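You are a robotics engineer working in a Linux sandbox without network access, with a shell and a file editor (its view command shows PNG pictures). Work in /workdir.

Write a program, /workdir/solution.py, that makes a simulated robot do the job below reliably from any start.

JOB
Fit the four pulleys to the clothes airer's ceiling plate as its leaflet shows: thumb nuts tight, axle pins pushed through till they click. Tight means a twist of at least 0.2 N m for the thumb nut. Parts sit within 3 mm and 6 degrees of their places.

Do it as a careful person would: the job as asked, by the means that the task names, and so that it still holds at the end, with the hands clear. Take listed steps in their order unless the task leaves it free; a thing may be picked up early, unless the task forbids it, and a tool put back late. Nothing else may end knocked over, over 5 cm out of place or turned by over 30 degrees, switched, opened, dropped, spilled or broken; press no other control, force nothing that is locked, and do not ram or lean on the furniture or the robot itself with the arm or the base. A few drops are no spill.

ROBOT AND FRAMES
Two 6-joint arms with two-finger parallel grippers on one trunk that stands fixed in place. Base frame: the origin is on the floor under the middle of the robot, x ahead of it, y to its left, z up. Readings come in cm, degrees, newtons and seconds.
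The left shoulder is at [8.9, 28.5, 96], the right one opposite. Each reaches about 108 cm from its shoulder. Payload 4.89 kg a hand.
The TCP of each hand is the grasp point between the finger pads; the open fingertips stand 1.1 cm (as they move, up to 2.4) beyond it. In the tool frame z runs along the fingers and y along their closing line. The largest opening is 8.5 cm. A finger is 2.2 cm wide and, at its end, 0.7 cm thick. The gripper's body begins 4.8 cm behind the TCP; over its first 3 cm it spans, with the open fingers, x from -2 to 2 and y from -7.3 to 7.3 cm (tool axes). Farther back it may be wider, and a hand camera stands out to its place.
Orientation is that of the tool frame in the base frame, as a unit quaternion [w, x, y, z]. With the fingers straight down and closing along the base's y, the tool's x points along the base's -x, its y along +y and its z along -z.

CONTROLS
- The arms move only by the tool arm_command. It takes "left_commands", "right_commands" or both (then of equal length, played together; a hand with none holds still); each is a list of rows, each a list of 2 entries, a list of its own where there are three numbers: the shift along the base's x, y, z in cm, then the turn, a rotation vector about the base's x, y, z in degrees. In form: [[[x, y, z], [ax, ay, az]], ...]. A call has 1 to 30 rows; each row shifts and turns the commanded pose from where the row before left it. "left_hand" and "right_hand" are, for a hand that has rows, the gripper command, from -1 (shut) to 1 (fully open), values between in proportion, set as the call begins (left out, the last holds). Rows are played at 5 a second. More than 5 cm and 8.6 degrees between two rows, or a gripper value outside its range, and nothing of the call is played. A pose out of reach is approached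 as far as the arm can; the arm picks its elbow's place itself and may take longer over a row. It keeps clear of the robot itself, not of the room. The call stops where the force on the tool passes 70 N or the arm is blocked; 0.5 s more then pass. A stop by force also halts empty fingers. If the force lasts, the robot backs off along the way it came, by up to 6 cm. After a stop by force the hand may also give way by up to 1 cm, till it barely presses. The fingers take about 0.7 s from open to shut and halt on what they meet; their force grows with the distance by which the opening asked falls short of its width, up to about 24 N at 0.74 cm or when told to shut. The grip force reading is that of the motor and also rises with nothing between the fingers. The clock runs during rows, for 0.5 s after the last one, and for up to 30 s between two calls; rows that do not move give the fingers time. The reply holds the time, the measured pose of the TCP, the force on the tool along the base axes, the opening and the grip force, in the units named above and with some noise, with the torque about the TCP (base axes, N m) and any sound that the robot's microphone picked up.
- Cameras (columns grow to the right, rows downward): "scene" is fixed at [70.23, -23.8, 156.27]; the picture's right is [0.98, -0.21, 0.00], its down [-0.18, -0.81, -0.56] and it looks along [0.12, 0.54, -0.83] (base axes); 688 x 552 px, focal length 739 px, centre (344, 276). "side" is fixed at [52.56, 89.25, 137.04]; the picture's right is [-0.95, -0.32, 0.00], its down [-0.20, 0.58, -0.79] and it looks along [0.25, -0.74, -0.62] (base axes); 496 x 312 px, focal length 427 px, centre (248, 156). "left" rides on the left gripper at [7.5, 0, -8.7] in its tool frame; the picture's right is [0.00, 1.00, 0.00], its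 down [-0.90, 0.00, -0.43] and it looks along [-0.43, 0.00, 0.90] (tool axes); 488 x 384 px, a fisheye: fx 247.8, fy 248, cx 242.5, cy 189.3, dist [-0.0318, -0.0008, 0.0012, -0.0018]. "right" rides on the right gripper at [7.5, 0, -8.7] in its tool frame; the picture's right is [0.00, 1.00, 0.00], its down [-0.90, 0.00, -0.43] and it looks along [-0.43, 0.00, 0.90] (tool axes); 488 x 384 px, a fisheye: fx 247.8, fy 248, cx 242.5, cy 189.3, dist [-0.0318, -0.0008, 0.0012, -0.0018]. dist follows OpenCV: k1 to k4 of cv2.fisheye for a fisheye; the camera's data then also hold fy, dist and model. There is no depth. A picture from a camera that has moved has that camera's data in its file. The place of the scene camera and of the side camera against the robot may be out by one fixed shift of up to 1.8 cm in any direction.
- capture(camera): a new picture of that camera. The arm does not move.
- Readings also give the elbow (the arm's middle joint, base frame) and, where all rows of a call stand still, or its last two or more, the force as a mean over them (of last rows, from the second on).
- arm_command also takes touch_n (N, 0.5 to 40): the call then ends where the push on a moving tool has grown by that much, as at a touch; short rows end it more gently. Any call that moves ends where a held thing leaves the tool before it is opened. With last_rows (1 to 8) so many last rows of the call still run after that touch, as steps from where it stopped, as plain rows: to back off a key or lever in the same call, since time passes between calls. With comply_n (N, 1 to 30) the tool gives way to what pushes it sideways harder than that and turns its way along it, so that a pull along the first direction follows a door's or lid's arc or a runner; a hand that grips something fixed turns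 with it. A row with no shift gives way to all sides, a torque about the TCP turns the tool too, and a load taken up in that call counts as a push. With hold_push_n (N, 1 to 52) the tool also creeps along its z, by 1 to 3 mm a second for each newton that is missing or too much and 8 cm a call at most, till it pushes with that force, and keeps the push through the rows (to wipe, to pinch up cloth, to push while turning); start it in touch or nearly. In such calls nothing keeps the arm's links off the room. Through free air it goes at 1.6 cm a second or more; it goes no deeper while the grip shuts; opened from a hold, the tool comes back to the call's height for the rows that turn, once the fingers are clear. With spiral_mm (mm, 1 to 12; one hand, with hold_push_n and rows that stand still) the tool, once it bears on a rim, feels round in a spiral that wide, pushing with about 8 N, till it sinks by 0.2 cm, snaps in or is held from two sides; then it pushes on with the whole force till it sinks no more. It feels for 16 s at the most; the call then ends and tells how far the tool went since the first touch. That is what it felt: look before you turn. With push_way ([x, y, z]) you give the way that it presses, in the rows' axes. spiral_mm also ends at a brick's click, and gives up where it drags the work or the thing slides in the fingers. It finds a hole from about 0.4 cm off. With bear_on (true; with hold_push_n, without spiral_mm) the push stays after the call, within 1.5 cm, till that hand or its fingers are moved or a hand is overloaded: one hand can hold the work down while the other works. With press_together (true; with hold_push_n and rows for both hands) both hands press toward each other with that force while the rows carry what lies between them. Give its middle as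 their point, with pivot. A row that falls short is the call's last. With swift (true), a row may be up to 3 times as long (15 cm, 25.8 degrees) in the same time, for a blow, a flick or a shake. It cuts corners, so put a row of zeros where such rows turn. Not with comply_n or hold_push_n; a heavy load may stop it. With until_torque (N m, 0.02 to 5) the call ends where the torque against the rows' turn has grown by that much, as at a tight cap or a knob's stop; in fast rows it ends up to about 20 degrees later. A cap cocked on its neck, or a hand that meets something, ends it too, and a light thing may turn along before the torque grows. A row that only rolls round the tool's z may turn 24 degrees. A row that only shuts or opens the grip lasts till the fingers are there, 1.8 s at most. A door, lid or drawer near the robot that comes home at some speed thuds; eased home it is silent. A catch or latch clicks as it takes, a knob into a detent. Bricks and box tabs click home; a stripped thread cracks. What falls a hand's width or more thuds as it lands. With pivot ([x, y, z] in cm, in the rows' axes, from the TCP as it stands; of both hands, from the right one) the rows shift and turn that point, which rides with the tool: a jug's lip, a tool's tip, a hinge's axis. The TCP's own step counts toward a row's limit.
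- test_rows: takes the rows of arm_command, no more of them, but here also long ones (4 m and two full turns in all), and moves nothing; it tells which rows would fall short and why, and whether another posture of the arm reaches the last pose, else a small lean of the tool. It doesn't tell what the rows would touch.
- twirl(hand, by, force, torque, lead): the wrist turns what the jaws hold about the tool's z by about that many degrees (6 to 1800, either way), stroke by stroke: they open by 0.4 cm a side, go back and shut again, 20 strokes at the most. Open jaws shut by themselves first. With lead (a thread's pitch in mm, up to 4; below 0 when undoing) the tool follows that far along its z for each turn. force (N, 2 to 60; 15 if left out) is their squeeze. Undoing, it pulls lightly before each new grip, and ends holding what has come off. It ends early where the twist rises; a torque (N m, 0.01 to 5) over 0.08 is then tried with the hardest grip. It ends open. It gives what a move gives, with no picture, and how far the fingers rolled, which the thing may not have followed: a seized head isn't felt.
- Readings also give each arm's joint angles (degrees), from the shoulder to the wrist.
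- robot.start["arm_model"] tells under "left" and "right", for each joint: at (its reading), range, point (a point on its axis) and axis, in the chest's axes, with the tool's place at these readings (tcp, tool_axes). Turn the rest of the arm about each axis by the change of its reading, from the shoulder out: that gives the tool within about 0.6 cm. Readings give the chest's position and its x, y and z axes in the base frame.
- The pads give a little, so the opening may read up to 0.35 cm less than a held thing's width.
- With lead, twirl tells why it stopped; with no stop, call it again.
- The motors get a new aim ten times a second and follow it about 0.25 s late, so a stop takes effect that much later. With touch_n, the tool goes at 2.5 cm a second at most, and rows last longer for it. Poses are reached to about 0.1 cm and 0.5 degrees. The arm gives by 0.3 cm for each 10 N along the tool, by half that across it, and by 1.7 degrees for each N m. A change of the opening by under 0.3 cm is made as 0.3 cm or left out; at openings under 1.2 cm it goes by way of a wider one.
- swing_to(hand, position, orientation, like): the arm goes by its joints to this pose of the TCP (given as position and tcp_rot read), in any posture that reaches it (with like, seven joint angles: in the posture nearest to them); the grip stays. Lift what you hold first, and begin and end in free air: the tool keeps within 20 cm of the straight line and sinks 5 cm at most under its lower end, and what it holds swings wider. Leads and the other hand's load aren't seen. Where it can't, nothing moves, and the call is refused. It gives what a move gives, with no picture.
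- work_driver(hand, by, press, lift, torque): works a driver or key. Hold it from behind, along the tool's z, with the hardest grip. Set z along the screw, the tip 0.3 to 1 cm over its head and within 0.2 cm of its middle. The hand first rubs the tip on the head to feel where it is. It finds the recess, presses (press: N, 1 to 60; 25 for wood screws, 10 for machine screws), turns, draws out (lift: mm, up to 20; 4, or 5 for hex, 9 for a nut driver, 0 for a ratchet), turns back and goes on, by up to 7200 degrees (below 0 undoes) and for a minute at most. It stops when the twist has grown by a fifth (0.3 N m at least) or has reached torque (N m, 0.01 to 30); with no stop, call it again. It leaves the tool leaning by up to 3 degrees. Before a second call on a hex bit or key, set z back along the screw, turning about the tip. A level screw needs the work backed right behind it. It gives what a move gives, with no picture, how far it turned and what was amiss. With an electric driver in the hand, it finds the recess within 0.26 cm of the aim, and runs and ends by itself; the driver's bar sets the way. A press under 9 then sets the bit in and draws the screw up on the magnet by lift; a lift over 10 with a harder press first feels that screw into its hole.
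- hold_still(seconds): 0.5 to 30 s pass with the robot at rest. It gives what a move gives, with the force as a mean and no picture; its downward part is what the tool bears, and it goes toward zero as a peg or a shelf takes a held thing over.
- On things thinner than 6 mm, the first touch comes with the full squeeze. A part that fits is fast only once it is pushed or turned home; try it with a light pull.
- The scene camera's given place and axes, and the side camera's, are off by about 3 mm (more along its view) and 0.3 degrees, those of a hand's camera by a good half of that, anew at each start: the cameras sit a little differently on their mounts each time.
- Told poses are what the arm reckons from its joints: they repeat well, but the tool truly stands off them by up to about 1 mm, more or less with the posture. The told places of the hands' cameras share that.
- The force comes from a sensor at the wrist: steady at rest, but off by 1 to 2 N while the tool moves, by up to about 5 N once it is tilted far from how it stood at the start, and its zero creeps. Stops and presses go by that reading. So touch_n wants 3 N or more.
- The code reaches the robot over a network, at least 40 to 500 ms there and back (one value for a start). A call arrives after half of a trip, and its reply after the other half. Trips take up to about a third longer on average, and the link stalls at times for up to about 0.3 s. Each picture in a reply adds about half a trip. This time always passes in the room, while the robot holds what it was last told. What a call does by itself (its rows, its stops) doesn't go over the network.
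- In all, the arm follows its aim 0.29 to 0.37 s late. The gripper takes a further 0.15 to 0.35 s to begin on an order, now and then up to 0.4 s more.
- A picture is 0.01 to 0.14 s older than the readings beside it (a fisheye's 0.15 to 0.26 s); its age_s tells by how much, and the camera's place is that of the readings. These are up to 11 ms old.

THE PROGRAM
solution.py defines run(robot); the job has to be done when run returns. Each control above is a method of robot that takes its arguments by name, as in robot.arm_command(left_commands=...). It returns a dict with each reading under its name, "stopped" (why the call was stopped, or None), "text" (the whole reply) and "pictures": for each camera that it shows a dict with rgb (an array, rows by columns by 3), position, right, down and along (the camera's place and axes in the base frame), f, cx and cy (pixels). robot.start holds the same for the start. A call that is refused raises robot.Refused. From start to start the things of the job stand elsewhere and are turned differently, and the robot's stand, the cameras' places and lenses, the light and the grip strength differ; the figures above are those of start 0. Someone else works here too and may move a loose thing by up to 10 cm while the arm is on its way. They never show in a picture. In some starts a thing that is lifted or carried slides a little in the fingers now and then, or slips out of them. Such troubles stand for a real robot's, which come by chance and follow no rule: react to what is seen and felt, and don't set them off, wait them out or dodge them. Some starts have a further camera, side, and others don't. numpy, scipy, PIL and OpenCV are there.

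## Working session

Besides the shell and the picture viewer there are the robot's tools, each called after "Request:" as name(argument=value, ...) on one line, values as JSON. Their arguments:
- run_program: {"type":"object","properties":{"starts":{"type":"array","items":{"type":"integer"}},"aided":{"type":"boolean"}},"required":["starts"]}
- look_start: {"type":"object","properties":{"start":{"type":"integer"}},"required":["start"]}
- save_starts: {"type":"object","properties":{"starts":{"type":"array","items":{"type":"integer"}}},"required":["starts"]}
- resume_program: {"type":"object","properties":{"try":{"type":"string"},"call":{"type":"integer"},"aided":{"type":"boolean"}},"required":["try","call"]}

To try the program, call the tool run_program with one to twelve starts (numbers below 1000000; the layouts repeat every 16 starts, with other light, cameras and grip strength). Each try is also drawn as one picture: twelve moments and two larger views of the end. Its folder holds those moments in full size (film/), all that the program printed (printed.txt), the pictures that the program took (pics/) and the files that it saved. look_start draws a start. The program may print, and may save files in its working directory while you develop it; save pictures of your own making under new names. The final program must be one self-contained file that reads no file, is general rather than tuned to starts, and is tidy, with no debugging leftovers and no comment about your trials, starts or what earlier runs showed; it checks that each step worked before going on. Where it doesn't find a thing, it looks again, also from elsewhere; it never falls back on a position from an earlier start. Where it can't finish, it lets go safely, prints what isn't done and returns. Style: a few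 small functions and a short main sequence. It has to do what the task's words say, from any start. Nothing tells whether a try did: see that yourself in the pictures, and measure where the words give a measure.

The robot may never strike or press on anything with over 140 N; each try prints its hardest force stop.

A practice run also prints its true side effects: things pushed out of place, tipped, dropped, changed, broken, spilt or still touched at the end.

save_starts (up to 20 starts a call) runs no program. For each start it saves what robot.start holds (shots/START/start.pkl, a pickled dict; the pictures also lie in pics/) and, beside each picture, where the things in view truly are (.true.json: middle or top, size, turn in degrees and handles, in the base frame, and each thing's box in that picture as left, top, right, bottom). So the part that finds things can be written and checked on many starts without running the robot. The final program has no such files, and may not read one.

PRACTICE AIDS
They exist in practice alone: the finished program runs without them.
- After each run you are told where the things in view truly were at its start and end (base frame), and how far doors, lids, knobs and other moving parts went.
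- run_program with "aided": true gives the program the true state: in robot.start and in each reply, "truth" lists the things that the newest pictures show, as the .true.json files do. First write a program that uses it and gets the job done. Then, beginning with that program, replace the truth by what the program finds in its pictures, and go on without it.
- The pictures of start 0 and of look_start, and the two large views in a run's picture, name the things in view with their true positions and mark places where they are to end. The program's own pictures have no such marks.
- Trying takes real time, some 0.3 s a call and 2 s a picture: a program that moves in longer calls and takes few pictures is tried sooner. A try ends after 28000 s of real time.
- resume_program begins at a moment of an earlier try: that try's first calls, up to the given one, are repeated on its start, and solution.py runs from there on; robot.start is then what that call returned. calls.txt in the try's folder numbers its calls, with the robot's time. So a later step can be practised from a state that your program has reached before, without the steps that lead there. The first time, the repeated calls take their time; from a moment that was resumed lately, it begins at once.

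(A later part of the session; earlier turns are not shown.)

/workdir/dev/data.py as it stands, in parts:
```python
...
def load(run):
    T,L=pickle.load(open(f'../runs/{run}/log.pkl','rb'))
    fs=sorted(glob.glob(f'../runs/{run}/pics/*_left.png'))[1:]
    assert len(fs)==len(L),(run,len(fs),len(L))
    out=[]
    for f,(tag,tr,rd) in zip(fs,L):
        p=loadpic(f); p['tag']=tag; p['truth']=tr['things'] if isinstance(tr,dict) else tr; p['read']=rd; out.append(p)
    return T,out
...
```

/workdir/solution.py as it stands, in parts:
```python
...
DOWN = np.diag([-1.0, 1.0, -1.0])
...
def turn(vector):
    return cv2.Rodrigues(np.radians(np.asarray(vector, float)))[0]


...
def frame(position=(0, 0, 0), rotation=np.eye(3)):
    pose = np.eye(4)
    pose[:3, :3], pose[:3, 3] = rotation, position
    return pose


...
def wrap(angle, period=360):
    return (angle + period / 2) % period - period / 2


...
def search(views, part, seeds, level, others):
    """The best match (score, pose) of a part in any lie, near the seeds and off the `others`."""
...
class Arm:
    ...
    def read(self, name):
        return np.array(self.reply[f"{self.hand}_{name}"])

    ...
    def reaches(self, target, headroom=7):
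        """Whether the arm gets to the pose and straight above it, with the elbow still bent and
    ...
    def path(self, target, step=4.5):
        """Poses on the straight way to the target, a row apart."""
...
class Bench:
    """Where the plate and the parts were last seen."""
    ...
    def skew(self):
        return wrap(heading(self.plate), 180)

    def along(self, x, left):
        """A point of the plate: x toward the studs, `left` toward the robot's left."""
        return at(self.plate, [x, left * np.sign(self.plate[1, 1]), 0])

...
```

```bash
cd /workdir; cat src/a_geom.py src/e_bench.py; cat dev/clear.py; cat dev/posts.py; cat resume.sh; cat src/z_dev.py
```

```text
"""Fit four pulleys to the airer's ceiling plate: yokes, thumb nuts, wheels, axle pins.

Lengths are in cm, angles in degrees, forces in N. A pose is a 4 x 4 matrix in the base frame.
"""
from contextlib import suppress
from dataclasses import dataclass
from functools import cached_property
from itertools import combinations, islice, product
from typing import Callable, NamedTuple

import cv2
import numpy as np
from numpy.linalg import inv, norm
from scipy.ndimage import map_coordinates
from scipy.optimize import least_squares
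from scipy.spatial import ConvexHull
from scipy.spatial.transform import Rotation

X, Y, Z = np.eye(3)
DOWN = np.diag([-1.0, 1.0, -1.0])
RANDOM = np.random.default_rng()


# ---------------------------------------------------------------- geometry

def turn(vector):
    return cv2.Rodrigues(np.radians(np.asarray(vector, float)))[0]


def turn_of(rotation):
    return np.degrees(Rotation.from_matrix(rotation).as_rotvec())


def frame(position=(0, 0, 0), rotation=np.eye(3)):
    pose = np.eye(4)
    pose[:3, :3], pose[:3, 3] = rotation, position
    return pose


def at(pose, points=(0, 0, 0)):
    return np.asarray(points, float) @ pose[:3, :3].T + pose[:3, 3]


def raised(pose, height):
    return frame(height * Z) @ pose


def spun(pose, vector):
    """The pose turned about its own axes."""
    return pose @ frame(rotation=turn(vector))


def heading(pose):
    return np.degrees(np.arctan2(pose[1, 0], pose[0, 0]))


def unit(vectors):
    return vectors / (norm(vectors, axis=-1, keepdims=True) + 1e-12)


def wrap(angle, period=360):
    return (angle + period / 2) % period - period / 2



# ---------------------------------------------------------------- the things on the bench

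BENCH = np.array([80.0, 22.0, 72.0])   # rough middle of the area that is searched
LOOKOUTS = [((-8, 14, 24), 0, 0), ((8, 8, 20), 0, 15), ((8, -12, 20), -15, 25), ((-4, -8, 23), 0, 5),
            ((-12, -14, 20), -20, 0), ((-14, 4, 18), 0, 0), ((6, 18, 18), 0, 10), ((2, -2, 16), 0, 15)]


def alike(part, a, b, angle):
    """Whether two poses of a part head the same way to within the angle."""
    return not part.period or abs(wrap(heading(a) - heading(b), part.period)) < angle


class Bench:
    """Where the plate and the parts were last seen."""

    def __init__(self):
        self.plate = None
        self.loose = {part: [] for part in PARTS}   # poses of those that lie ready to be taken
        self.laid_out = {}                          # their poses at the beginning
        self.fitted = set()                         # of (part, station)
        self.lost = None                            # near where a part lies that has to be found again

    def level(self):
        return self.plate[2, 3] + PLATE.low[2]

    def skew(self):
        return wrap(heading(self.plate), 180)

    def along(self, x, left):
        """A point of the plate: x toward the studs, `left` toward the robot's left."""
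        return at(self.plate, [x, left * np.sign(self.plate[1, 1]), 0])

    def station(self, left):
        return frame(self.along(-2.25, left), self.plate[:3, :3])

    def home(self, part, left):
        pose = self.station(left) @ frame(part.home)
        return pose if part.period == 360 else frame(at(pose), turn(wrap(heading(pose), 180) * Z))

    def known(self, part):
        return self.loose[part] + [self.home(kind, left) for kind, left in self.fitted if kind is part]

    def forget(self, part, pose):
        self.loose[part] = [other for other in self.loose[part] if other is not pose]
        self.lost = at(pose, part.middle)

    def remember(self, part, pose):
        self.loose[part].append(pose)
        self.lost = None

    def gaps(self, points):
        """How far the points are from the plate, the racks and the parts."""
        things = [([PLATE], self.plate)] + [([STUD], self.station(left)) for left in STATIONS]
        for part in PARTS:
            things += [(part.solids, pose) for pose in self.known(part)]
            things += [([part.rack], pose) for pose in self.laid_out[part] if part.rack]
        flat = points.reshape(-1, 3)
        gaps, low = np.full(len(flat), 3.0), flat[:, 2] < self.level() + 8
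        for solids, pose in things:
            near = low & (abs(flat - at(pose)) < (20 if solids[0] is PLATE else 10)).all(1)
            gaps[near] = np.minimum(gaps[near], distance(solids, pose, flat[near]))
        return gaps.reshape(points.shape[:-1])

    def beyond(self, points, *more):
        """How far the points lie outside the area over which the job's things were spread."""
        spread = [at(self.plate, [x, y, 0]) for x in (-4.5, 4.5) for y in (-15.5, 15.5)]
        spread += [at(pose, part.middle) for part in PARTS for pose in self.laid_out[part]]
        sides = ConvexHull([point[:2] for point in spread + list(more)]).equations
        return (points[..., :2] @ sides[:, :2].T + sides[:, 2]).max(-1)

    def room(self, points):
        """How far the points are from everything; outside the area, things may stand ever higher."""
        more = [Z, 40 * Y, -40 * Y] + ([] if self.lost is None else [self.lost])
        top = self.level() + 1.5 * np.clip(self.beyond(points, *more) - 6, 0, None)
        return np.minimum(points[..., 2] - top, self.gaps(points))

    def settle(self, part, pose):
        """List a part as ready if it stands as it should, in its rack or free on the bench."""
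        level = part.resting(np.r_[at(pose)[:2], self.level()], turn(heading(pose) * Z))
        ready = abs(pose[2, 3] - level[2, 3]) < 0.35 and self.gaps(at(level, part.hull)).min() > 0.2
        for place in self.laid_out[part] if part.rack else []:
            if norm(at(place) - at(pose)) < 0.6 and alike(part, place, pose, 15):
                level[2, 3], ready = place[2, 3], True
        if ready and (abs(pose[2, 0]) < 0.2 if part.rack else pose[2, 2] > 0.96):
            self.remember(part, level)

    def fit_plate(self, view, guess, least, windows=(4, 2.5, 2)):
        """Bring the plate's pose up to date if it is seen well enough near the guess."""
        pose, quality = refine([view], plate_outline, guess, [0.5, 0.5, 0, 0, 0, 2], windows=windows)
        log('plate', at(pose), heading(pose), quality)  # dev
        if quality > least:
            self.plate = pose
        return quality > least

    def spot(self, views, part, centre, reach):
        """Poses of level parts of one kind at the height of `centre`, the clearest first."""
        yaws = np.arange(-part.period / 2, part.period / 2 + 1, 10)
        matches, poses = [], []
        for view in views:
            for score, pose in scan(view, part.outline, centre, reach, yaws, 0.2, 8):
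                if score > 0.35:
                    score, pose = scan(view, part.outline, at(pose), 1, yaws, 0.2)[0]
                    window = np.clip(80 / norm(view.eye - at(pose)), 2.5, 5)
                    fits = [refine([view], part.outline, spun(pose, yaw * Z), [0.5, 0.5, 0, 0, 0, 8],
                                   windows=(window, 2.5, 2)) for yaw in (0, -5, 5)]
                    pose, quality = max(fits, key=lambda fit: fit[1])
                    matches.append((score + quality, pose))
        taken = [at(self.home(part, left), part.middle) for left in STATIONS]
        for merit, pose in sorted(matches, key=lambda match: -match[0]):
            middle = at(pose, part.middle)
            if merit > part.merits[0] and all(norm(middle - place) > 2.4 for place in taken):
                taken.append(middle)
                poses.append(pose)
                log('  spot', part.name, at(pose), heading(pose), merit)  # dev
        return poses

    def count(self, views, part):
        """List the loose parts of one kind; those in a rack lie in a row."""
        def in_row(a, b):
            along, across = abs(at(inv(a) @ b))[[0, 1] if part is WHEEL else [1, 0]]
            return along < 17 and across < 0.6 + 0.1 * along and alike(part, a, b, 15)

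        poses = self.spot(views, part, np.r_[BENCH[:2], self.level() + part.height], 36)
        if part.rack:
            poses = max(([b for b in poses if in_row(a, b)][:4] for a in poses), key=len, default=[])
        self.loose[part] = poses[:4 - sum(kind is part for kind, _ in self.fitted)]


def look_around(arm, lookouts, scatter=0):
    """Views from the lookouts, or from up to `scatter` beside them."""
    views = []
    for offset, yaw, pitch in lookouts:
        x, y, spin = RANDOM.uniform(-scatter, scatter, 3)
        pose = frame(BENCH + offset + [x, y, 0], turn((yaw + 4 * spin) * Z) @ turn(-pitch * Y) @ DOWN)
        if not scatter or arm.reaches(pose, 0):
            arm.go(pose, 8.5)
            views.append(arm.look())
    return views


def calibrate(arm, bench, views):
    """Find the plate, and with it how the hand's camera sits and which side the studs are on."""
    yaws, centre = np.arange(-90, 90, 3), BENCH - PLATE.low[2] * Z
    matches = [(*scan(view, plate_outline, centre, 25, yaws, 0.4)[0], view) for view in views]
    _, plate, view = max(matches, key=lambda match: match[0])
    plate, quality = refine([view], plate_outline, plate, [1, 1, 2, 0, 0, 3], windows=(6, 3, 2))
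    require(quality > 0.7, "the plate is not to be seen")
    close = []
    for offset, yaw, pitch in (((0, -8, 7), 70, 0), ((0, 0, 7), 0, 22), ((0, 8, 7), -70, 0),
                               ((2, 0, 12), 0, 0)):
        arm.go(plate @ frame(offset, turn(yaw * Z) @ turn(-pitch * Y) @ DOWN))
        close.append(arm.look())
    plate, quality = refine(close, plate_outline, plate, [1, 1, 1, 0, 0, 2], arm.mount, (6, 3, 2, 2))
    require(quality > 0.85, "the plate has moved")
    studs = np.array([[2.35 + x, left + y, z] for left in STATIONS for z in (0, 0.7, 1.4)
                      for x in (-0.3, 0, 0.3) for y in (-0.3, 0, 0.3)])
    ways = [plate, spun(plate, 180 * Z)]
    contrast = [close[-1].sample(GREY, close[-1].pixels(at(way, studs))).reshape(4, -1).std(1).sum()
                for way in ways]
    bench.plate = ways[int(np.argmax(contrast))]
    log('calibrated', at(bench.plate), heading(bench.plate), quality, arm.mount, np.array(contrast))  # dev
    for view in views:
        view.correct(arm.mount)


def survey(left, right, bench):
    right.go(PARKED["right"], 0)
    views = look_around(left, LOOKOUTS[:4])
    calibrate(left, bench, views)
    for part in PARTS:
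        bench.count(views, part)
        if len(bench.loose[part]) < 4:
            views += look_around(left, LOOKOUTS[len(views):])
            bench.count(views, part)
        bench.laid_out[part] = list(bench.loose[part])
        log('survey', part.name, len(bench.loose[part]))  # dev


def close_views(arm, bench, point):
    """Views of a point of the bench from three sides."""
    outward, views = np.degrees(np.arctan2(*(point - arm.pivots[0])[1::-1])), []
    for yaw in (-55, 0, 55):
        for lean in (0, 10, 20, 30):
            rotation = attitude(outward + yaw, turn(outward * Z) @ (-lean * Y)) @ turn(-20 * Y)
            pose = frame(np.r_[point[:2], bench.level()], rotation) @ frame((-2.5, 0, -11))
            if arm.reaches(pose, 0) and bench.room(at(pose, hand_points(8.5))).min() > 1:
                arm.go(pose, 8.5)
                views.append(arm.look())
                break
    return views


def find_lost(arm, bench, part):
    """Search outward from where a part was lost, and look twice at what is found."""
    def look(centre, reach, merit):
        ticks = np.arange(-reach, reach, 0.3)
        seeds = np.array(list(product(ticks, ticks, (0.6, 1.4, 2.2)))) + np.r_[centre[:2], bench.level()]
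        seeds, views = seeds[bench.gaps(seeds) > 0], close_views(arm, bench, centre)
        others = [at(pose, part.middle) for pose in bench.known(part)]
        if not views or not len(seeds):
            return None
        score, pose = search(views, part, seeds, bench.level(), others)
        log('search', part.name, centre, reach, len(views), score, *([at(pose, part.middle), pose[2, :3]] if score else []))  # dev
        return pose if score > merit else None

    steps = sorted(np.array(list(product(range(-3, 4), range(-3, 4), [0]))) * 13.0, key=norm)
    for centre in bench.lost + np.array(steps):
        pose = look(centre, 8, 0.85 * part.merits[1]) if bench.beyond(centre, bench.lost) < 8 else None
        if pose is not None and (pose := look(at(pose, part.middle), 2.5, part.merits[1])) is not None:
            bench.lost = at(pose, part.middle)
            return pose
    raise Setback(f"a {part.name} is not to be found")
import sys; sys.path.insert(0,'/workdir')
from solution import *
from scipy.spatial import cKDTree
def box(x,y,z,s=0.3):
    g=[np.linspace(a,b,int(abs(b-a)/s)+2) for a,b in (x,y,z)]
    return np.array(list(product(*g)))
def dense(opening):
    pts=[]
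    for s in (-1,1):
        for z in np.arange(2.3,-7.9,-0.25):
            # outer side of the linkage
            k=np.interp(z,[-7.8,-5.5,-3.2,-1.7,-0.3,0.7,2.3],[0,0,1,1,1,1,1])
            out=k*(opening/2+np.interp(z,[-3.2,-1.7,-0.3,0.7,2.3],[3.0,2.2,1.2,0.8,0.7]))+(1-k)*(6.6-0.0*opening)
            hx=1.1 if z>-1 else 1.4
            pts.append(box((-hx,hx),(s*out,s*opening/2),(z,z)))
    pts.append(box((-2,2),(-4,4),(-4.8,-9.5)))
    pts.append(np.array([(r*np.cos(a),r*np.sin(a),z) for a in np.linspace(0,6.28,72) for z in np.arange(-9.3,-30,-0.4) for r in ([3.8,3.2] if z>-18.5 else [4.4,3.8])]))
    pts.append(box((5.8,9.5),(-1.2,1.2),(-7.5,-11)))
    pts.append(box((-5.5,-3.5),(-1.8,1.8),(-8.3,-11.8)))
    return np.vstack(pts)
if __name__=='__main__':
  L,Rr=dense(3.9),dense(0)
  print('yaws',list(range(-50,-135,-10)))
  for side in (1,-1):
    b=Bench(); b.plate=frame((77,19,72.47),turn((0 if side>0 else 180)*Z))
    for x,yawr,pitch in ((-3.3,90,30),(-3.3,90,35),(-3.7,90,30),(-3.7,90,35),(-3.3,90-20*side,30),(-3.3,90-20*side,35),(-3.3,90+15*side,35)):
        rot=turn(yawr*Z)@turn(-pitch*Y)@DOWN
        pr=frame(b.along(x,-14.9)-rot@[1.1,0,2.37],rot)
        tree=cKDTree(at(pr,Rr))
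        print(side,x,yawr,pitch)
        for hs in ((0,),(1.5,3,5,7)):
            print('    ',np.round([min(tree.query(at(raised(over_nut(b,-10.8,y),h),L),distance_upper_bound=4)[0].min() for h in hs) for y in range(-50,-135,-10)],1))
import sys,glob,re,pickle; sys.path.insert(0,'/workdir')
from solution import *
class R: pass
seen={}
for f in sorted(glob.glob('/workdir/runs/02[357]_start*/log.txt')):
    n=int(re.search(r'start(\d+)',f).group(1))
    m=re.search(r'calibrated \[(.*?)\] (\S+)',open(f).read())
    if m: seen[n%16]=(n,np.array(m.group(1).split(),float),float(m.group(2)))
for k,(n,p,h) in sorted(seen.items()):
    r=R(); r.start=pickle.load(open(f'/workdir/shots/{k}/start.pkl','rb'))
    arm=Arm(r,'right'); b=Bench(); b.plate=frame(p,turn(h*Z)); out=[]
    for x,left,bearing in ((-3.3,-14.9,90),(3.5,-7.2,65),(3.3,-14.9,90)):
        ok=[]
        for yaw,pitch in ((bearing, 30), (bearing, 35), (bearing - 20, 35), (bearing - 35, 35)):
            rot=turn((b.skew()+yaw)*Z)@turn(-pitch*Y)@DOWN
            ok.append(int(arm.reaches(frame(b.along(x,left)-rot@[1.1,0,2.37],rot))))
        out.append(ok)
    print(k,n,p,h,out)
#!/bin/sh
# resume.sh RUN CALL COUNT [extra.py]: build a dev program that goes on from that step
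cd /workdir
python - "$@" <<'PY'
import sys,pickle,base64
st=pickle.load(open(f'runs/{sys.argv[1]}/states.pkl','rb'))[int(sys.argv[2])]
open('src/zz_resume.txt','w').write(f"\nRESUME = {base64.b64encode(st)!r}\nCOUNT = {sys.argv[3]}\n"+(open(sys.argv[4]).read() if len(sys.argv)>4 else ''))
PY
./build.sh dev zz_resume.txt


# DEV-ONLY
DEV = {}
np.set_printoptions(suppress=True, linewidth=200, precision=2)
def log(*a):
    t = DEV.get('time', 0)
    s = ' '.join(f'{x:.2f}' if isinstance(x, (float, np.floating)) else str(x)[:110] for x in a)
    with open('log.txt', 'a') as f: f.write(f"{t:7.1f} #{DEV.get('n', 0):4d} {s}\n")
    if a[0] == 'SETBACK': DEV['set'].append(f"{t:.0f} {s[8:70]}")
def dev_start(robot):
    DEV.update(robot=robot, n=0, set=[], truth=None)
    for name in ('arm_command', 'capture', 'twirl'):
        def wrapped(f=getattr(robot, name), **k):
            r = f(**k); DEV['n'] += 1; DEV['time'] = r.get('time', DEV.get('time', 0))
            if r.get('truth') is not None and 'pictures' in r and r['pictures']: DEV['truth'] = r['truth']
            t = r.get('text', '')
            if 'heard' in t: log('   HEARD', t.split('heard')[1].split('\n')[0][:60])
            if r.get('stopped') and 'as was asked' not in r['stopped'] and 'amount asked' not in r['stopped']: log('   STOPPED', r['stopped'][:110], r['stopped'][110:220])
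            return r
        setattr(robot, name, wrapped)
def dev_end(robot):
    print('END', DEV['time'])
def truth(arm, part, held, tag, home=None):
    if 'truth' not in DEV['robot'].start: return
    if tag not in ('held', 'placed', 'hover'): DEV['robot'].capture(camera=arm.hand)
    T = DEV['truth']; T = T['things'] if isinstance(T, dict) else T
    ref = arm.pose() @ held if home is None else home
    off = {YOKE: [2.475, 0, 1.7], PIN: [1.37, 0, 0]}.get(part, [0, 0, 0])
    c = [t for t in T if part.name in t['name']]
    if not c: return log('   TRUE', tag, 'none')
    t = min(c, key=lambda t: norm(at(ref, off) - t['centre']))
    log('   TRUE', tag, part.name, at(inv(ref), t['centre']) - off, 'yaw', t['yaw'] if part is NUT else wrap(t['yaw'] + 90 - heading(ref), 180), 'tilt', t['tilt'], t['foot_top_z'])

import pickle, base64
RESUME = None
NAMED = {p.name: p for p in PARTS}
def dev_step(steps, left, right, bench):
    b = dict(bench.__dict__)
    for k in ('loose', 'laid_out'): b[k] = {p.name: x for p, x in b[k].items()}
    b['fitted'] = [(p.name, s) for p, s in b['fitted']]
    load = left.load and (left.load.part.name, *left.load[1:])
    state = dict(left=len(steps), n=DEV['n'], mounts=(left.mount, right.mount), bench=b, post=right.post, load=load)
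    DEV.setdefault('states', {})[DEV['n']] = pickle.dumps(state)
    pickle.dump(DEV['states'], open('states.pkl', 'wb'))
    log('STEP', steps[0][0])
def dev_load(state, bench):
    b = state['bench']
    for k in ('loose', 'laid_out'): b[k] = {NAMED[p]: x for p, x in b[k].items()}
    b['fitted'] = {(NAMED[p], s) for p, s in b['fitted']}
    bench.__dict__.update(b)
def dev_resume(steps, left, right, bench):
    if not RESUME: return steps
    state = pickle.loads(base64.b64decode(RESUME))
    left.mount[:], right.mount[:] = state['mounts']
    DEV['n'], right.post = state['n'], state['post']
    dev_load(state, bench)
    if state['load']:
        left.load = Grip(NAMED[state['load'][0]], *state['load'][1:])
        draw_back(left, right, bench)
    return steps[-state['left']:][:COUNT]
```

```bash
cd /workdir; cat src/b_shapes.py; ls; ls dev; ls tries 2>/dev/null | tail -30
```

```text
# ---------------------------------------------------------------- outlines of the parts
# An outline has a row for each edge point: place, tangent, way to the brighter side, colour
# channel. It is given in the part's own frame, as seen from the point `eye` of that frame.

GREY, BLUE, BRASS, ORANGE = range(4)


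def edge_rows(points, tangents, brighter, channel):
    columns = np.broadcast_arrays(points, tangents, brighter)
    return np.hstack([*columns, np.full((len(points), 1), channel)])


def line(start, end, brighter, count, channel=GREY):
    start, end = np.array(start, float), np.array(end, float)
    along = (np.arange(count)[:, None] + 0.5) / count
    return edge_rows(start + along * (end - start), unit(end - start), brighter, channel)


def rectangle(x0, x1, half_width, z, x_count, y_count):
    w = half_width
    return np.vstack([line([x0, -w, z], [x1, -w, z], Y, x_count),
                      line([x0, w, z], [x1, w, z], -Y, x_count),
                      line([x0, -w, z], [x0, w, z], X, y_count),
                      line([x1, -w, z], [x1, w, z], -X, y_count)])


def circle(centre, axis, radius, count, channel=GREY):
    """The rim of a dark hole."""
    angle = (np.arange(count)[:, None] + 0.5) * 2 * np.pi / count
    out = np.cos(angle) * Y + np.sin(angle) * np.cross(axis, Y)
    return edge_rows(centre + radius * out, np.cross(axis, out), out, channel)


def drum(eye, axis, radius, half_length, channel):
    """The silhouette of a short cylinder about the origin."""
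    ends = []
    for side in (-1, 1):
        rim = circle(side * half_length * axis, axis, radius, 40, channel)
        sight = unit(eye - rim[:, :3])
        mantle = (sight * rim[:, 6:9]).sum(1)
        rim[:, 6:9] = -rim[:, :3]
        ends.append(rim[((mantle > 0) != (side * sight @ axis > 0)) & (abs(mantle) > 0.05)])
    return np.vstack(ends)


def rod(eye, radius, x0, x1, count, channel):
    """The two sides of a bright cylinder along x."""
    side = unit(np.cross(X, eye))
    return np.vstack([line(x0 * X + s * radius * side, x1 * X + s * radius * side, -s * side,
                           count, channel) for s in (-1, 1)])


def plate_outline(eye):
    """Origin: middle of the top face; x toward the studs."""
    holes = [circle(y * Y, Z, 0.435, 10) for y in (-14.1, 14.1)]
    return np.vstack([rectangle(-4.5, 4.5, 15.5, 0, 14, 36), *holes])


def yoke_outline(eye):
    """Origin: under the foot, midway between the cheeks; x toward the stud hole."""
    foot = np.vstack([line([1.2, -1.5, 0.3], [6, -1.5, 0.3], Y, 10),
                      line([1.2, 1.5, 0.3], [6, 1.5, 0.3], -Y, 10),
                      line([6.01, -1.5, 0.3], [6.01, 1.5, 0.3], -X, 8),
                      circle([4.6, 0, 0.3], Z, 0.32, 10)])
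    seen = foot[:, 0] - 1.2 > 3.1 * (foot[:, 0] - eye[0]) / (eye[2] - 0.3)
    return np.vstack([foot[seen], rectangle(0.75, 1.05, 1.5, 3.4, 1, 6),
                      rectangle(-1.05, -0.75, 1.5, 3.4, 1, 6)])


def nut_outline(eye):
    """Origin: middle; z along the thread."""
    rim = circle(0.7 * Z, Z, 1.2, 24, BRASS)
    rim[:, 6:9] *= -1
    return np.vstack([rim[rim[:, 6:9] @ unit(eye) > -0.3], circle(0.7 * Z, Z, 0.28, 12)])


def wheel_outline(eye):
    """Origin: middle; x along the bore."""
    rim = drum(eye, X, 1.8, 0.55, ORANGE)
    bore = circle(np.sign(eye[0]) * 0.62 * X, X, 0.32, 12)
    return np.vstack([rim[rim[:, 2] > -0.5], bore[:12 * int(abs(unit(eye)[0]) > 0.45)]])


def pin_outline(eye):
    """Origin: middle of the head; x toward the tip."""
    rows = [rod(eye, 0.28, 1.2, 3.1, 8, BLUE)]
    for x, radius, brighter in ((-0.35, 0.7, -X), (0.35, 0.7, X), (3.35, 0.2, -X)):
        rim = circle(x * X, X, radius, 20, BLUE)
        facing = rim[:, 6:9] @ unit(eye * [0, 1, 1]) > 0.5
        rim[:, 6:9] = brighter
        rows.append(rim[facing])
    return np.vstack(rows)


def outline_at(outline, pose, eye):
    rows = outline(at(inv(pose), eye))
    rotation = pose[:3, :3].T
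    return np.hstack([at(pose, rows[:, :3]), rows[:, 3:6] @ rotation, rows[:, 6:9] @ rotation,
                      rows[:, 9:]])



# ---------------------------------------------------------------- bodies of the parts

class Solid(NamedTuple):
    """A box, or the cylinder that fills it along `axis` (0 for x, 2 for z)."""
    low: tuple
    high: tuple
    axis: int = None

    def distance(self, points):
        half = np.subtract(self.high, self.low) / 2
        off = abs(points - self.low - half)
        if self.axis is not None:
            off[..., 1] = np.hypot(off[..., 1], off[..., 2 - self.axis])
        return (off - half).max(-1)

    def edges(self, sight):
        low, high = np.array(self.low), np.array(self.high)
        if self.axis is None:
            corners = np.array(list(product(*zip(low, high))))
            ends = [pair for pair in combinations(corners, 2) if (pair[0] != pair[1]).sum() == 1]
            rims = []
        else:
            axis, radius = np.eye(3)[self.axis], high[1]
            side = radius * unit(np.cross(axis, sight))
            ends = [(low * axis + s * side, high * axis + s * side) for s in (-1, 1)]
            rims = [circle(end * axis, axis, radius, int(radius * 25)) for end in (low, high)]
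        return np.vstack(rims + [line(a, b, 0 * Z, int(norm(b - a) / 0.25)) for a, b in ends])


def cylinder(axis, radius, start, end):
    low, high = np.full(3, -radius), np.full(3, radius)
    low[axis], high[axis] = start, end
    return Solid(low, high, axis)


def distance(solids, pose, points):
    local = at(inv(pose), points)
    return np.min([solid.distance(local) for solid in solids], axis=0)


SIGHTS = unit(np.random.default_rng(0).normal(size=(500, 3)))


@dataclass(eq=False)
class Part:
    name: str
    outline: Callable
    colour: int
    solids: list
    rings: list     # holes and bands that show on it: middle, axis, radius
    lies: list      # turns into the ways that it can rest; the first is as it is laid out
    height: float   # of its origin above the bench, as it is laid out
    period: int     # it looks the same again after this turn about the vertical; 0: after any
    merits: tuple   # that a match must have: of its outline when level, of its edges in any lie
    pinch: tuple    # the point between the finger pads
    spins: list     # turns of its frame after which the fingers can close along y
    home: tuple     # of its origin, in the frame of a fitted yoke
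    rack: Solid = None

    @cached_property
    def hull(self):
        return np.vstack([solid.edges(unit(X + Y + Z))[::2, :3] for solid in self.solids])

    @cached_property
    def middle(self):
        return (self.hull.min(0) + self.hull.max(0)) / 2

    @cached_property
    def edges(self):
        """For each of SIGHTS, the edges that show: place from the middle, tangent, and the side
        of the tangent on which the part lies (0: on both)."""
        def covered(points, start):
            rays = points[:, None] + np.arange(start, 6, 0.15)[:, None] * sight
            return distance(self.solids, frame(), rays).min(1) < -0.03

        table = []
        for sight in SIGHTS:
            rows = np.vstack([solid.edges(sight) for solid in self.solids]
                             + [circle(*ring, int(4 + 20 * ring[2])) for ring in self.rings])
            rows = rows[~covered(rows[:, :3], 0.1)]
            places, tangents = np.hsplit(rows[np.linspace(0, len(rows) - 1, 72).astype(int), :6], 2)
            aside = 0.22 * unit(np.cross(tangents, sight))
            sides = 1.0 * covered(places + aside, -6) - covered(places - aside, -6)
            table.append(np.c_[places - self.middle, tangents, sides])
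        return np.float32(table)

    def resting(self, point, rotation):
        """The pose in which it rests on the point."""
        return frame(point - (self.hull @ rotation[2]).min() * Z, rotation)


YOKE = Part("yoke", yoke_outline, BLUE,
            solids=[Solid((-1.05, -1.5, 0), (6, 1.5, 0.3)),
                    Solid((-1.05, -1.5, 0.25), (-0.75, 1.5, 3.4)),
                    Solid((0.75, -1.5, 0.25), (1.05, 1.5, 3.4))],
            rings=[([x, 0, z], Z, 0.3) for x in (2.2, 4.6) for z in (0, 0.3)]
            + [([x, 0, 2.56], X, 0.33) for x in (-1.05, 1.05)],
            lies=[0 * X, 90 * X, -90 * X, -90 * Y, 146 * Y, 58 * Y], height=0.0, period=360,
            merits=(1.45, 0.62), pinch=(0, 0, 2.0), spins=[0 * Z, 90 * Z], home=(0, 0, 0))
NUT = Part("thumb nut", nut_outline, BRASS,
           solids=[cylinder(2, 1.26, -0.2, 0.7), cylinder(2, 0.75, -0.7, -0.15)],
           rings=[(z * Z, Z, 0.28) for z in (-0.7, 0.7)],
           lies=[0 * Y, 90 * Y, -90 * Y, 180 * Y], height=0.7, period=0, merits=(1.35, 0.87),
           pinch=(0, 0, 0.3), spins=np.outer(range(0, 360, 10), Z), home=(4.6, 0, 1.6))
WHEEL = Part("wheel", wheel_outline, ORANGE,
             solids=[cylinder(0, 1.85, -0.63, 0.63)],
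             rings=[(x * X, X, 0.32) for x in (-0.63, 0.63)],
             lies=[0 * Y, 90 * Y], height=2.4, period=180, merits=(1.3, 0.74),
             pinch=(0, 0, 0), spins=np.outer(range(0, 360, 20), X), home=(0, 0, 2.5),
             rack=Solid((-2.5, -2.5, -2.4), (2.5, 2.5, -0.9)))
PIN = Part("axle pin", pin_outline, BLUE,
           solids=[cylinder(0, 0.69, -0.7, 0.7), cylinder(0, 0.28, 0.65, 3.4)],
           rings=[(x * X, X, 0.7) for x in (-0.35, 0.35)],
           lies=[0 * Y, -40 * Y], height=1.5, period=360, merits=(1.35, 0.63),
           pinch=(-0.3, 0, 0.13), spins=np.outer(range(0, 360, 20), X), home=(-1.75, 0, 2.56),
           rack=Solid((-1, -2.5, -1.5), (3.4, 2.5, -0.7)))
NUT_FACE = circle(0.7 * Z, Z, 0.75, 16)[:, :3]   # plain on top, where the underside has its hub
PARTS = YOKE, NUT, WHEEL, PIN
PLATE = Solid((-4.5, -15.5, -0.4), (4.5, 15.5, 0))
STUD = Solid((4.3, -0.3, 0), (4.9, 0.3, 1.5))   # in the frame of its yoke
STATIONS = 10.8, 3.6, -3.6, -10.8   # along the plate, from the robot's left to its right
build.sh
dev
pics
resume.sh
runs
shots
solution.py
src
src_old19
src_old20
src_old21
src_old22
src_old23
src_old24
start0
v
a0.txt
a1.txt
arm0.py
arm1.py
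base.py
big.py
cal1.npy
cal1.py
cal2.py
cal3.py
cal4.py
callpic.py
cam.py
clear.py
crop.py
data.py
drops.py
e1.py
e10.py
e2.py
e26.py
e27.py
e28.py
e29.py
e3.py
e30.py
e31.py
e32.py
e4.py
e5.py
e6.py
e7.py
e8.py
e9.py
exp1.py
exp2.py
exp3.py
final_028.py
final_033.py
g1.py
mc.py
mont.py
mounts.pkl
nd.py
off.py
p1.py
posts.py
pq.py
pq2.py
rd.py
reach.py
reach2.py
reach3.py
samp.py
shape.py
shape2.py
shape3.py
solid.py
sub.py
sum.py
t1.py
t2.py
t3.py
t4.py
t5.py
t6.py
t7.py
t8.py
t9.py
t_rim.py
t_shift.py
t_tw.py
t_tw2.py
t_tw3.py
t_tw4.py
u1.py
u10.py
u2.py
u2b0.txt
u2b1.txt
u3.py
u3r.py
u4.py
u4_all.txt
u5.py
u6.py
u7.py
u8.py
u9.py
vis.py
```

```bash
cd /workdir; cp -r src src_old25; cd dev; python clear.py; cat mc.py | head -60; cat drops.py | head -30
```

```text
yaws [-50, -60, -70, -80, -90, -100, -110, -120, -130]
1 -3.3 90 30
     [0.1 0.7 0.9 1.1 1.4 1.1 0.3 0.1 0.1]
     [0.  0.  0.2 1.1 1.7 1.1 0.3 0.1 0.1]
1 -3.3 90 35
     [0.7 1.1 1.5 2.  2.1 1.1 0.4 0.6 0.7]
     [0.  0.3 1.2 2.2 2.1 1.1 0.5 0.7 0.7]
1 -3.7 90 30
     [0.1 0.7 1.2 1.2 1.4 1.5 0.7 0.1 0.1]
     [0.  0.  0.2 1.2 1.7 1.5 0.7 0.1 0.2]
1 -3.7 90 35
     [0.7 1.3 1.6 2.1 2.3 1.5 0.7 0.8 0.9]
     [0.1 0.3 1.2 2.2 2.5 1.5 0.8 0.9 1. ]
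1 -3.3 70 30
     [0.6 1.  1.3 1.7 2.  1.2 0.3 0.2 0.3]
     [0.  0.  0.1 0.9 1.8 1.2 0.3 0.4 0.4]
1 -3.3 70 35
     [1.3 1.7 2.1 2.2 2.3 1.5 1.  1.3 1.3]
     [0.1 0.5 1.2 2.  2.4 1.5 1.1 1.3 1.4]
1 -3.3 105 35
     [0.2 0.6 1.  1.1 1.3 0.8 0.1 0.1 0.2]
     [0.  0.2 1.2 1.7 1.6 0.8 0.2 0.2 0.3]
-1 -3.3 90 30
     [0.1 0.1 0.3 1.1 1.4 1.1 0.9 0.7 0.1]
     [0.1 0.1 0.3 1.1 1.7 1.1 0.2 0.  0. ]
-1 -3.3 90 35
     [0.7 0.6 0.4 1.1 2.1 2.  1.5 1.1 0.7]
     [0.7 0.7 0.5 1.1 2.1 2.2 1.2 0.3 0. ]
-1 -3.7 90 30
     [0.1 0.1 0.7 1.5 1.4 1.2 1.2 0.7 0.1]
     [0.2 0.1 0.7 1.5 1.7 1.2 0.2 0.  0. ]
-1 -3.7 90 35
     [0.9 0.8 0.7 1.5 2.3 2.1 1.6 1.3 0.7]
     [1.  0.9 0.8 1.5 2.5 2.2 1.2 0.3 0.1]
-1 -3.3 110 30
     [0.3 0.2 0.3 1.2 2.  1.7 1.3 1.  0.6]
     [0.4 0.4 0.3 1.2 1.8 0.9 0.1 0.  0. ]
-1 -3.3 110 35
     [1.3 1.3 1.  1.5 2.3 2.2 2.1 1.7 1.3]
     [1.4 1.3 1.1 1.5 2.4 2.  1.2 0.5 0.1]
-1 -3.3 75 35
     [0.2 0.1 0.1 0.8 1.3 1.1 1.  0.6 0.2]
     [0.3 0.2 0.2 0.8 1.6 1.7 1.2 0.2 0. ]
import sys,cv2,numpy as np
# mc.py out cols scale x0 y0 x1 y1 gamma files...
o,c,k=sys.argv[1],int(sys.argv[2]),float(sys.argv[3]); x0,y0,x1,y1=map(int,sys.argv[4:8]); g=float(sys.argv[8]); ims=[]
for f in sys.argv[9:]:
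    im=cv2.imread(f)[y0:y1,x0:x1]; im=(255*(im/255.)**g).astype(np.uint8); im=cv2.resize(im,None,fx=k,fy=k,interpolation=cv2.INTER_CUBIC)
    cv2.putText(im,f.split('/')[-1][:-4],(5,18),0,0.55,(0,255,255),1); ims.append(im)
while len(ims)%c: ims.append(0*ims[0])
cv2.imwrite(o,np.vstack([np.hstack(ims[i:i+c]) for i in range(0,len(ims),c)]))
import pickle,glob,numpy as np
rows=[]
for f in sorted(glob.glob('/workdir/runs/019_start*/samples.pkl')):
    S=pickle.load(open(f,'rb')); st=f.split('start')[1][:3]
    i=0
    while i<len(S):
        s=S[i]
        if s['tag'] in('drop','SLIP'):
            T=s['truth']; T=T['things'] if isinstance(T,dict) else T
            prev=S[i-1]['truth']; prev=prev['things'] if isinstance(prev,dict) else prev
            w=s['extra']['where']
            old=[t['centre'] for t in prev if s['part'] in t['name'] and t['centre'][2]<77]
            c=[t for t in T if s['part'] in t['name']]
            new=[t for t in c if all(np.linalg.norm(np.subtract(t['centre'],o))>0.25 for o in old)] or c
            t=min(new,key=lambda t:np.linalg.norm(w[:2]-t['centre'][:2])) if new else None
            if t: rows.append((s['part'],round(float(s['extra']['h']),1),s['tag'][0],st,i,round(np.linalg.norm(w[:2]-t['centre'][:2]),1),t['tilt'],t['foot_top_z']))
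            i+=3
        else: i+=1
if __name__=='__main__':
  for p in ('yoke','thumb nut','wheel','axle pin'):
    print(p)
    for h in sorted({r[1] for r in rows if r[0]==p}):
        print('  h',h,' | '.join(f"{r[2] if r[2]=='S' else ''}{r[3][1:]}.{r[4]} d{r[5]} t{r[6]} {r[7][0]-72:.1f}-{r[7][1]-72:.1f}" for r in rows if r[0]==p and r[1]==h))
```

```bash
cd /workdir/dev; cat > posts2.py <<'E'
import sys,glob,re,pickle; sys.path.insert(0,'/workdir')
from solution import *
class R: pass
seen={}
for f in sorted(glob.glob('/workdir/runs/02[357]_start*/log.txt')):
    n=int(re.search(r'start(\d+)',f).group(1))
    m=re.search(r'calibrated \[(.*?)\] (\S+)',open(f).read())
    if m: seen[n%16]=(n,np.array(m.group(1).split(),float),float(m.group(2)))
for k,(n,p,h) in sorted(seen.items()):
    r=R(); r.start=pickle.load(open(f'/workdir/shots/{k}/start.pkl','rb'))
    arm=Arm(r,'right'); out=[]
    for flip in (0,180):
        b=Bench(); b.plate=frame(p,turn((wrap(h,180)+flip)*Z)); ok=[]
        for yaw in (55,70,90,110):
            rot=turn((b.skew()+yaw)*Z)@turn(-35*Y)@DOWN
            ok.append(int(arm.reaches(frame(b.along(-3.3,-14.9)-rot@[1.1,0,2.37],rot))))
        out.append(ok)
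    print(k,n,p,h,out)
E
python posts2.py; python posts.py; ls -t u*.py t*.py | head; grep -l plan_move *.py
```

```text
0 416 [78.57 26.3  72.31] 4.62 [[1, 1, 1, 1], [1, 1, 1, 0]]
1 401 [81.69 18.   72.33] -5.0 [[1, 1, 1, 1], [1, 1, 1, 1]]
2 450 [82.61 18.55 72.28] 0.78 [[1, 1, 1, 1], [1, 1, 1, 1]]
3 419 [86.24 17.44 72.42] -0.16 [[1, 1, 1, 1], [1, 1, 1, 0]]
4 420 [80.05 17.69 72.51] 3.67 [[1, 1, 1, 1], [1, 1, 1, 1]]
5 453 [81.17 11.58 72.39] -177.8 [[1, 1, 1, 1], [1, 1, 1, 1]]
6 438 [81.28 28.4  72.49] -4.12 [[1, 1, 1, 1], [1, 1, 1, 1]]
7 439 [79.5  29.51 72.38] 5.97 [[1, 1, 1, 1], [1, 1, 1, 0]]
8 440 [76.52 19.23 72.54] 0.44 [[1, 1, 1, 1], [1, 1, 1, 1]]
9 441 [75.48 23.6  72.44] 10.5 [[1, 1, 1, 1], [1, 1, 1, 1]]
10 442 [71.75 17.96 72.41] -0.51 [[1, 1, 1, 1], [1, 1, 1, 1]]
11 443 [77.3  27.31 72.39] 1.72 [[1, 1, 1, 1], [1, 1, 1, 1]]
12 444 [75.23 21.31 72.51] 3.0 [[1, 1, 1, 1], [1, 1, 1, 1]]
13 445 [81.31 17.59 72.4 ] 0.13 [[1, 1, 1, 1], [1, 1, 1, 1]]
14 446 [77.94 23.06 72.45] 0.12 [[1, 1, 1, 1], [1, 1, 1, 1]]
15 447 [74.87 21.68 72.41] -1.06 [[1, 1, 1, 1], [1, 1, 1, 1]]
0 416 [78.57 26.3  72.31] 4.62 [[1, 1, 1, 1], [1, 1, 1, 1], [1, 1, 1, 1]]
1 401 [81.69 18.   72.33] -5.0 [[1, 1, 1, 1], [1, 1, 1, 1], [1, 1, 1, 1]]
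2 450 [82.61 18.55 72.28] 0.78 [[1, 1, 1, 1], [1, 1, 1, 1], [1, 1, 1, 1]]
3 419 [86.24 17.44 72.42] -0.16 [[1, 1, 1, 1], [1, 1, 1, 1], [1, 1, 1, 1]]
4 420 [80.05 17.69 72.51] 3.67 [[1, 1, 1, 1], [1, 1, 1, 1], [1, 1, 1, 1]]
5 453 [81.17 11.58 72.39] -177.8 [[1, 1, 1, 1], [1, 1, 1, 1], [1, 1, 1, 1]]
6 438 [81.28 28.4  72.49] -4.12 [[1, 1, 1, 1], [1, 1, 1, 1], [1, 1, 1, 1]]
7 439 [79.5  29.51 72.38] 5.97 [[1, 1, 1, 1], [1, 1, 1, 1], [1, 1, 1, 1]]
8 440 [76.52 19.23 72.54] 0.44 [[1, 1, 1, 1], [1, 1, 1, 1], [1, 1, 1, 1]]
9 441 [75.48 23.6  72.44] 10.5 [[1, 1, 1, 1], [1, 1, 1, 1], [1, 1, 1, 1]]
10 442 [71.75 17.96 72.41] -0.51 [[1, 1, 1, 1], [1, 1, 1, 1], [1, 1, 1, 1]]
11 443 [77.3  27.31 72.39] 1.72 [[1, 1, 1, 1], [1, 1, 1, 1], [1, 1, 1, 1]]
12 444 [75.23 21.31 72.51] 3.0 [[1, 1, 1, 1], [1, 1, 1, 1], [1, 1, 1, 1]]
13 445 [81.31 17.59 72.4 ] 0.13 [[1, 1, 1, 1], [1, 1, 1, 1], [1, 1, 1, 1]]
14 446 [77.94 23.06 72.45] 0.12 [[1, 1, 1, 1], [1, 1, 1, 1], [1, 1, 1, 1]]
15 447 [74.87 21.68 72.41] -1.06 [[1, 1, 1, 1], [1, 1, 1, 1], [1, 1, 1, 1]]
t_rim.py
t_tw4.py
t_tw3.py
t_tw2.py
t_tw.py
u7.py
t_shift.py
u6.py
u5.py
u10.py
final_028.py
final_033.py
u2.py
u4.py
u6.py
```

```bash
cd /workdir/dev; ls ../shots/0 ../shots/0/pics; python - <<'E'
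import json,glob
f=sorted(glob.glob('/workdir/shots/0/pics/*scene*.true.json'))[0]
d=json.load(open(f)); T=d['things'] if isinstance(d,dict) else d
for t in T: print({k:v for k,v in t.items() if k!='box'})
E
cat u6.py | head -50
```

```text
../shots/0:
left.png
pics
right.png
scene.png
side.png
start.pkl

../shots/0/pics:
000_left.json
000_left.png
000_left.true.json
000_right.json
000_right.png
000_right.true.json
000_scene.json
000_scene.png
000_scene.true.json
000_side.json
000_side.png
000_side.true.json
{'name': 'ceiling plate', 'centre': [78.5, 26.3, 72.9], 'size': [31.0, 9.0, 1.9], 'yaw': -86.0, 'tilt': 0, 'foot_top_z': [72.0, 73.9]}
{'name': 'pulley yoke', 'centre': [93.1, 42.5, 73.7], 'size': [3.0, 3.4, 7.0], 'yaw': -67.0, 'tilt': 90, 'foot_top_z': [72.0, 75.4]}
{'name': 'pulley wheel', 'centre': [69.9, 47.8, 74.4], 'size': [3.7, 3.7, 1.3], 'yaw': -92.0, 'tilt': 90, 'foot_top_z': [72.5, 76.2]}
{'name': 'pulley yoke', 'centre': [94.8, 31.6, 73.7], 'size': [3.0, 3.4, 7.0], 'yaw': -120.0, 'tilt': 90, 'foot_top_z': [72.0, 75.4]}
{'name': 'pulley wheel', 'centre': [74.9, 47.6, 74.4], 'size': [3.7, 3.7, 1.3], 'yaw': -92.0, 'tilt': 90, 'foot_top_z': [72.5, 76.2]}
{'name': 'pulley yoke', 'centre': [93.7, 24.6, 73.7], 'size': [3.0, 3.4, 7.0], 'yaw': -96.0, 'tilt': 90, 'foot_top_z': [72.0, 75.4]}
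{'name': 'pulley wheel', 'centre': [79.9, 47.4, 74.4], 'size': [3.7, 3.7, 1.3], 'yaw': -92.0, 'tilt': 90, 'foot_top_z': [72.5, 76.2]}
{'name': 'pulley yoke', 'centre': [97.0, 17.8, 73.7], 'size': [3.0, 3.4, 7.0], 'yaw': -110.0, 'tilt': 90, 'foot_top_z': [72.0, 75.4]}
{'name': 'pulley wheel', 'centre': [84.9, 47.3, 74.4], 'size': [3.7, 3.7, 1.3], 'yaw': -92.0, 'tilt': 90, 'foot_top_z': [72.5, 76.2]}
{'name': 'thumb nut', 'centre': [88.0, 10.5, 72.7], 'size': [2.6, 2.6, 1.4], 'yaw': 164.0, 'tilt': 0, 'foot_top_z': [72.0, 73.4]}
{'name': 'axle pin', 'centre': [65.4, 37.0, 73.5], 'size': [1.4, 1.4, 4.2], 'yaw': -88.0, 'tilt': 90, 'foot_top_z': [72.8, 74.2]}
{'name': 'thumb nut', 'centre': [102.0, 10.6, 72.7], 'size': [2.6, 2.6, 1.4], 'yaw': -117.0, 'tilt': 0, 'foot_top_z': [72.0, 73.4]}
{'name': 'axle pin', 'centre': [65.5, 32.0, 73.5], 'size': [1.4, 1.4, 4.2], 'yaw': -88.0, 'tilt': 90, 'foot_top_z': [72.8, 74.2]}
{'name': 'thumb nut', 'centre': [69.7, 6.0, 72.7], 'size': [2.6, 2.6, 1.4], 'yaw': -36.0, 'tilt': 0, 'foot_top_z': [72.0, 73.4]}
{'name': 'axle pin', 'centre': [65.7, 27.0, 73.5], 'size': [1.4, 1.4, 4.2], 'yaw': -88.0, 'tilt': 90, 'foot_top_z': [72.8, 74.2]}
{'name': 'thumb nut', 'centre': [75.6, 6.5, 72.7], 'size': [2.6, 2.6, 1.4], 'yaw': 133.0, 'tilt': 0, 'foot_top_z': [72.0, 73.4]}
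from off import *
st=5
L,R=arms(st); b=true_bench(st)
for s in STATIONS: b.fitted.add((YOKE,s))
b.loose[YOKE]=[]; b.loose[NUT]=[]
goal=b.home(NUT,STATIONS[3])
for xy in ((105.2,-3.7),(106,-3.7),(106.6,-3.7),(107.2,-3.7)):
  pose=frame((*xy,72.74)); b.lost=at(pose); t0=time.time()
  places=list(islice(free_places(L,b,NUT,pose,goal),200))
  m=plan_move(R,b,NUT,pose,places); g=plan_grip(R,b,NUT,pose)
  if m:
    a=R.joints_for(m[0].tool); print(xy,round(norm(yaw_and_lean(m[0].tool)[1])),at(m[0].held,NUT.pinch),a,R.links(a)[0][3:5],at(m[1]),bool(g),time.time()-t0,flush=True)
  else: print(xy,None,bool(g),flush=True)
```

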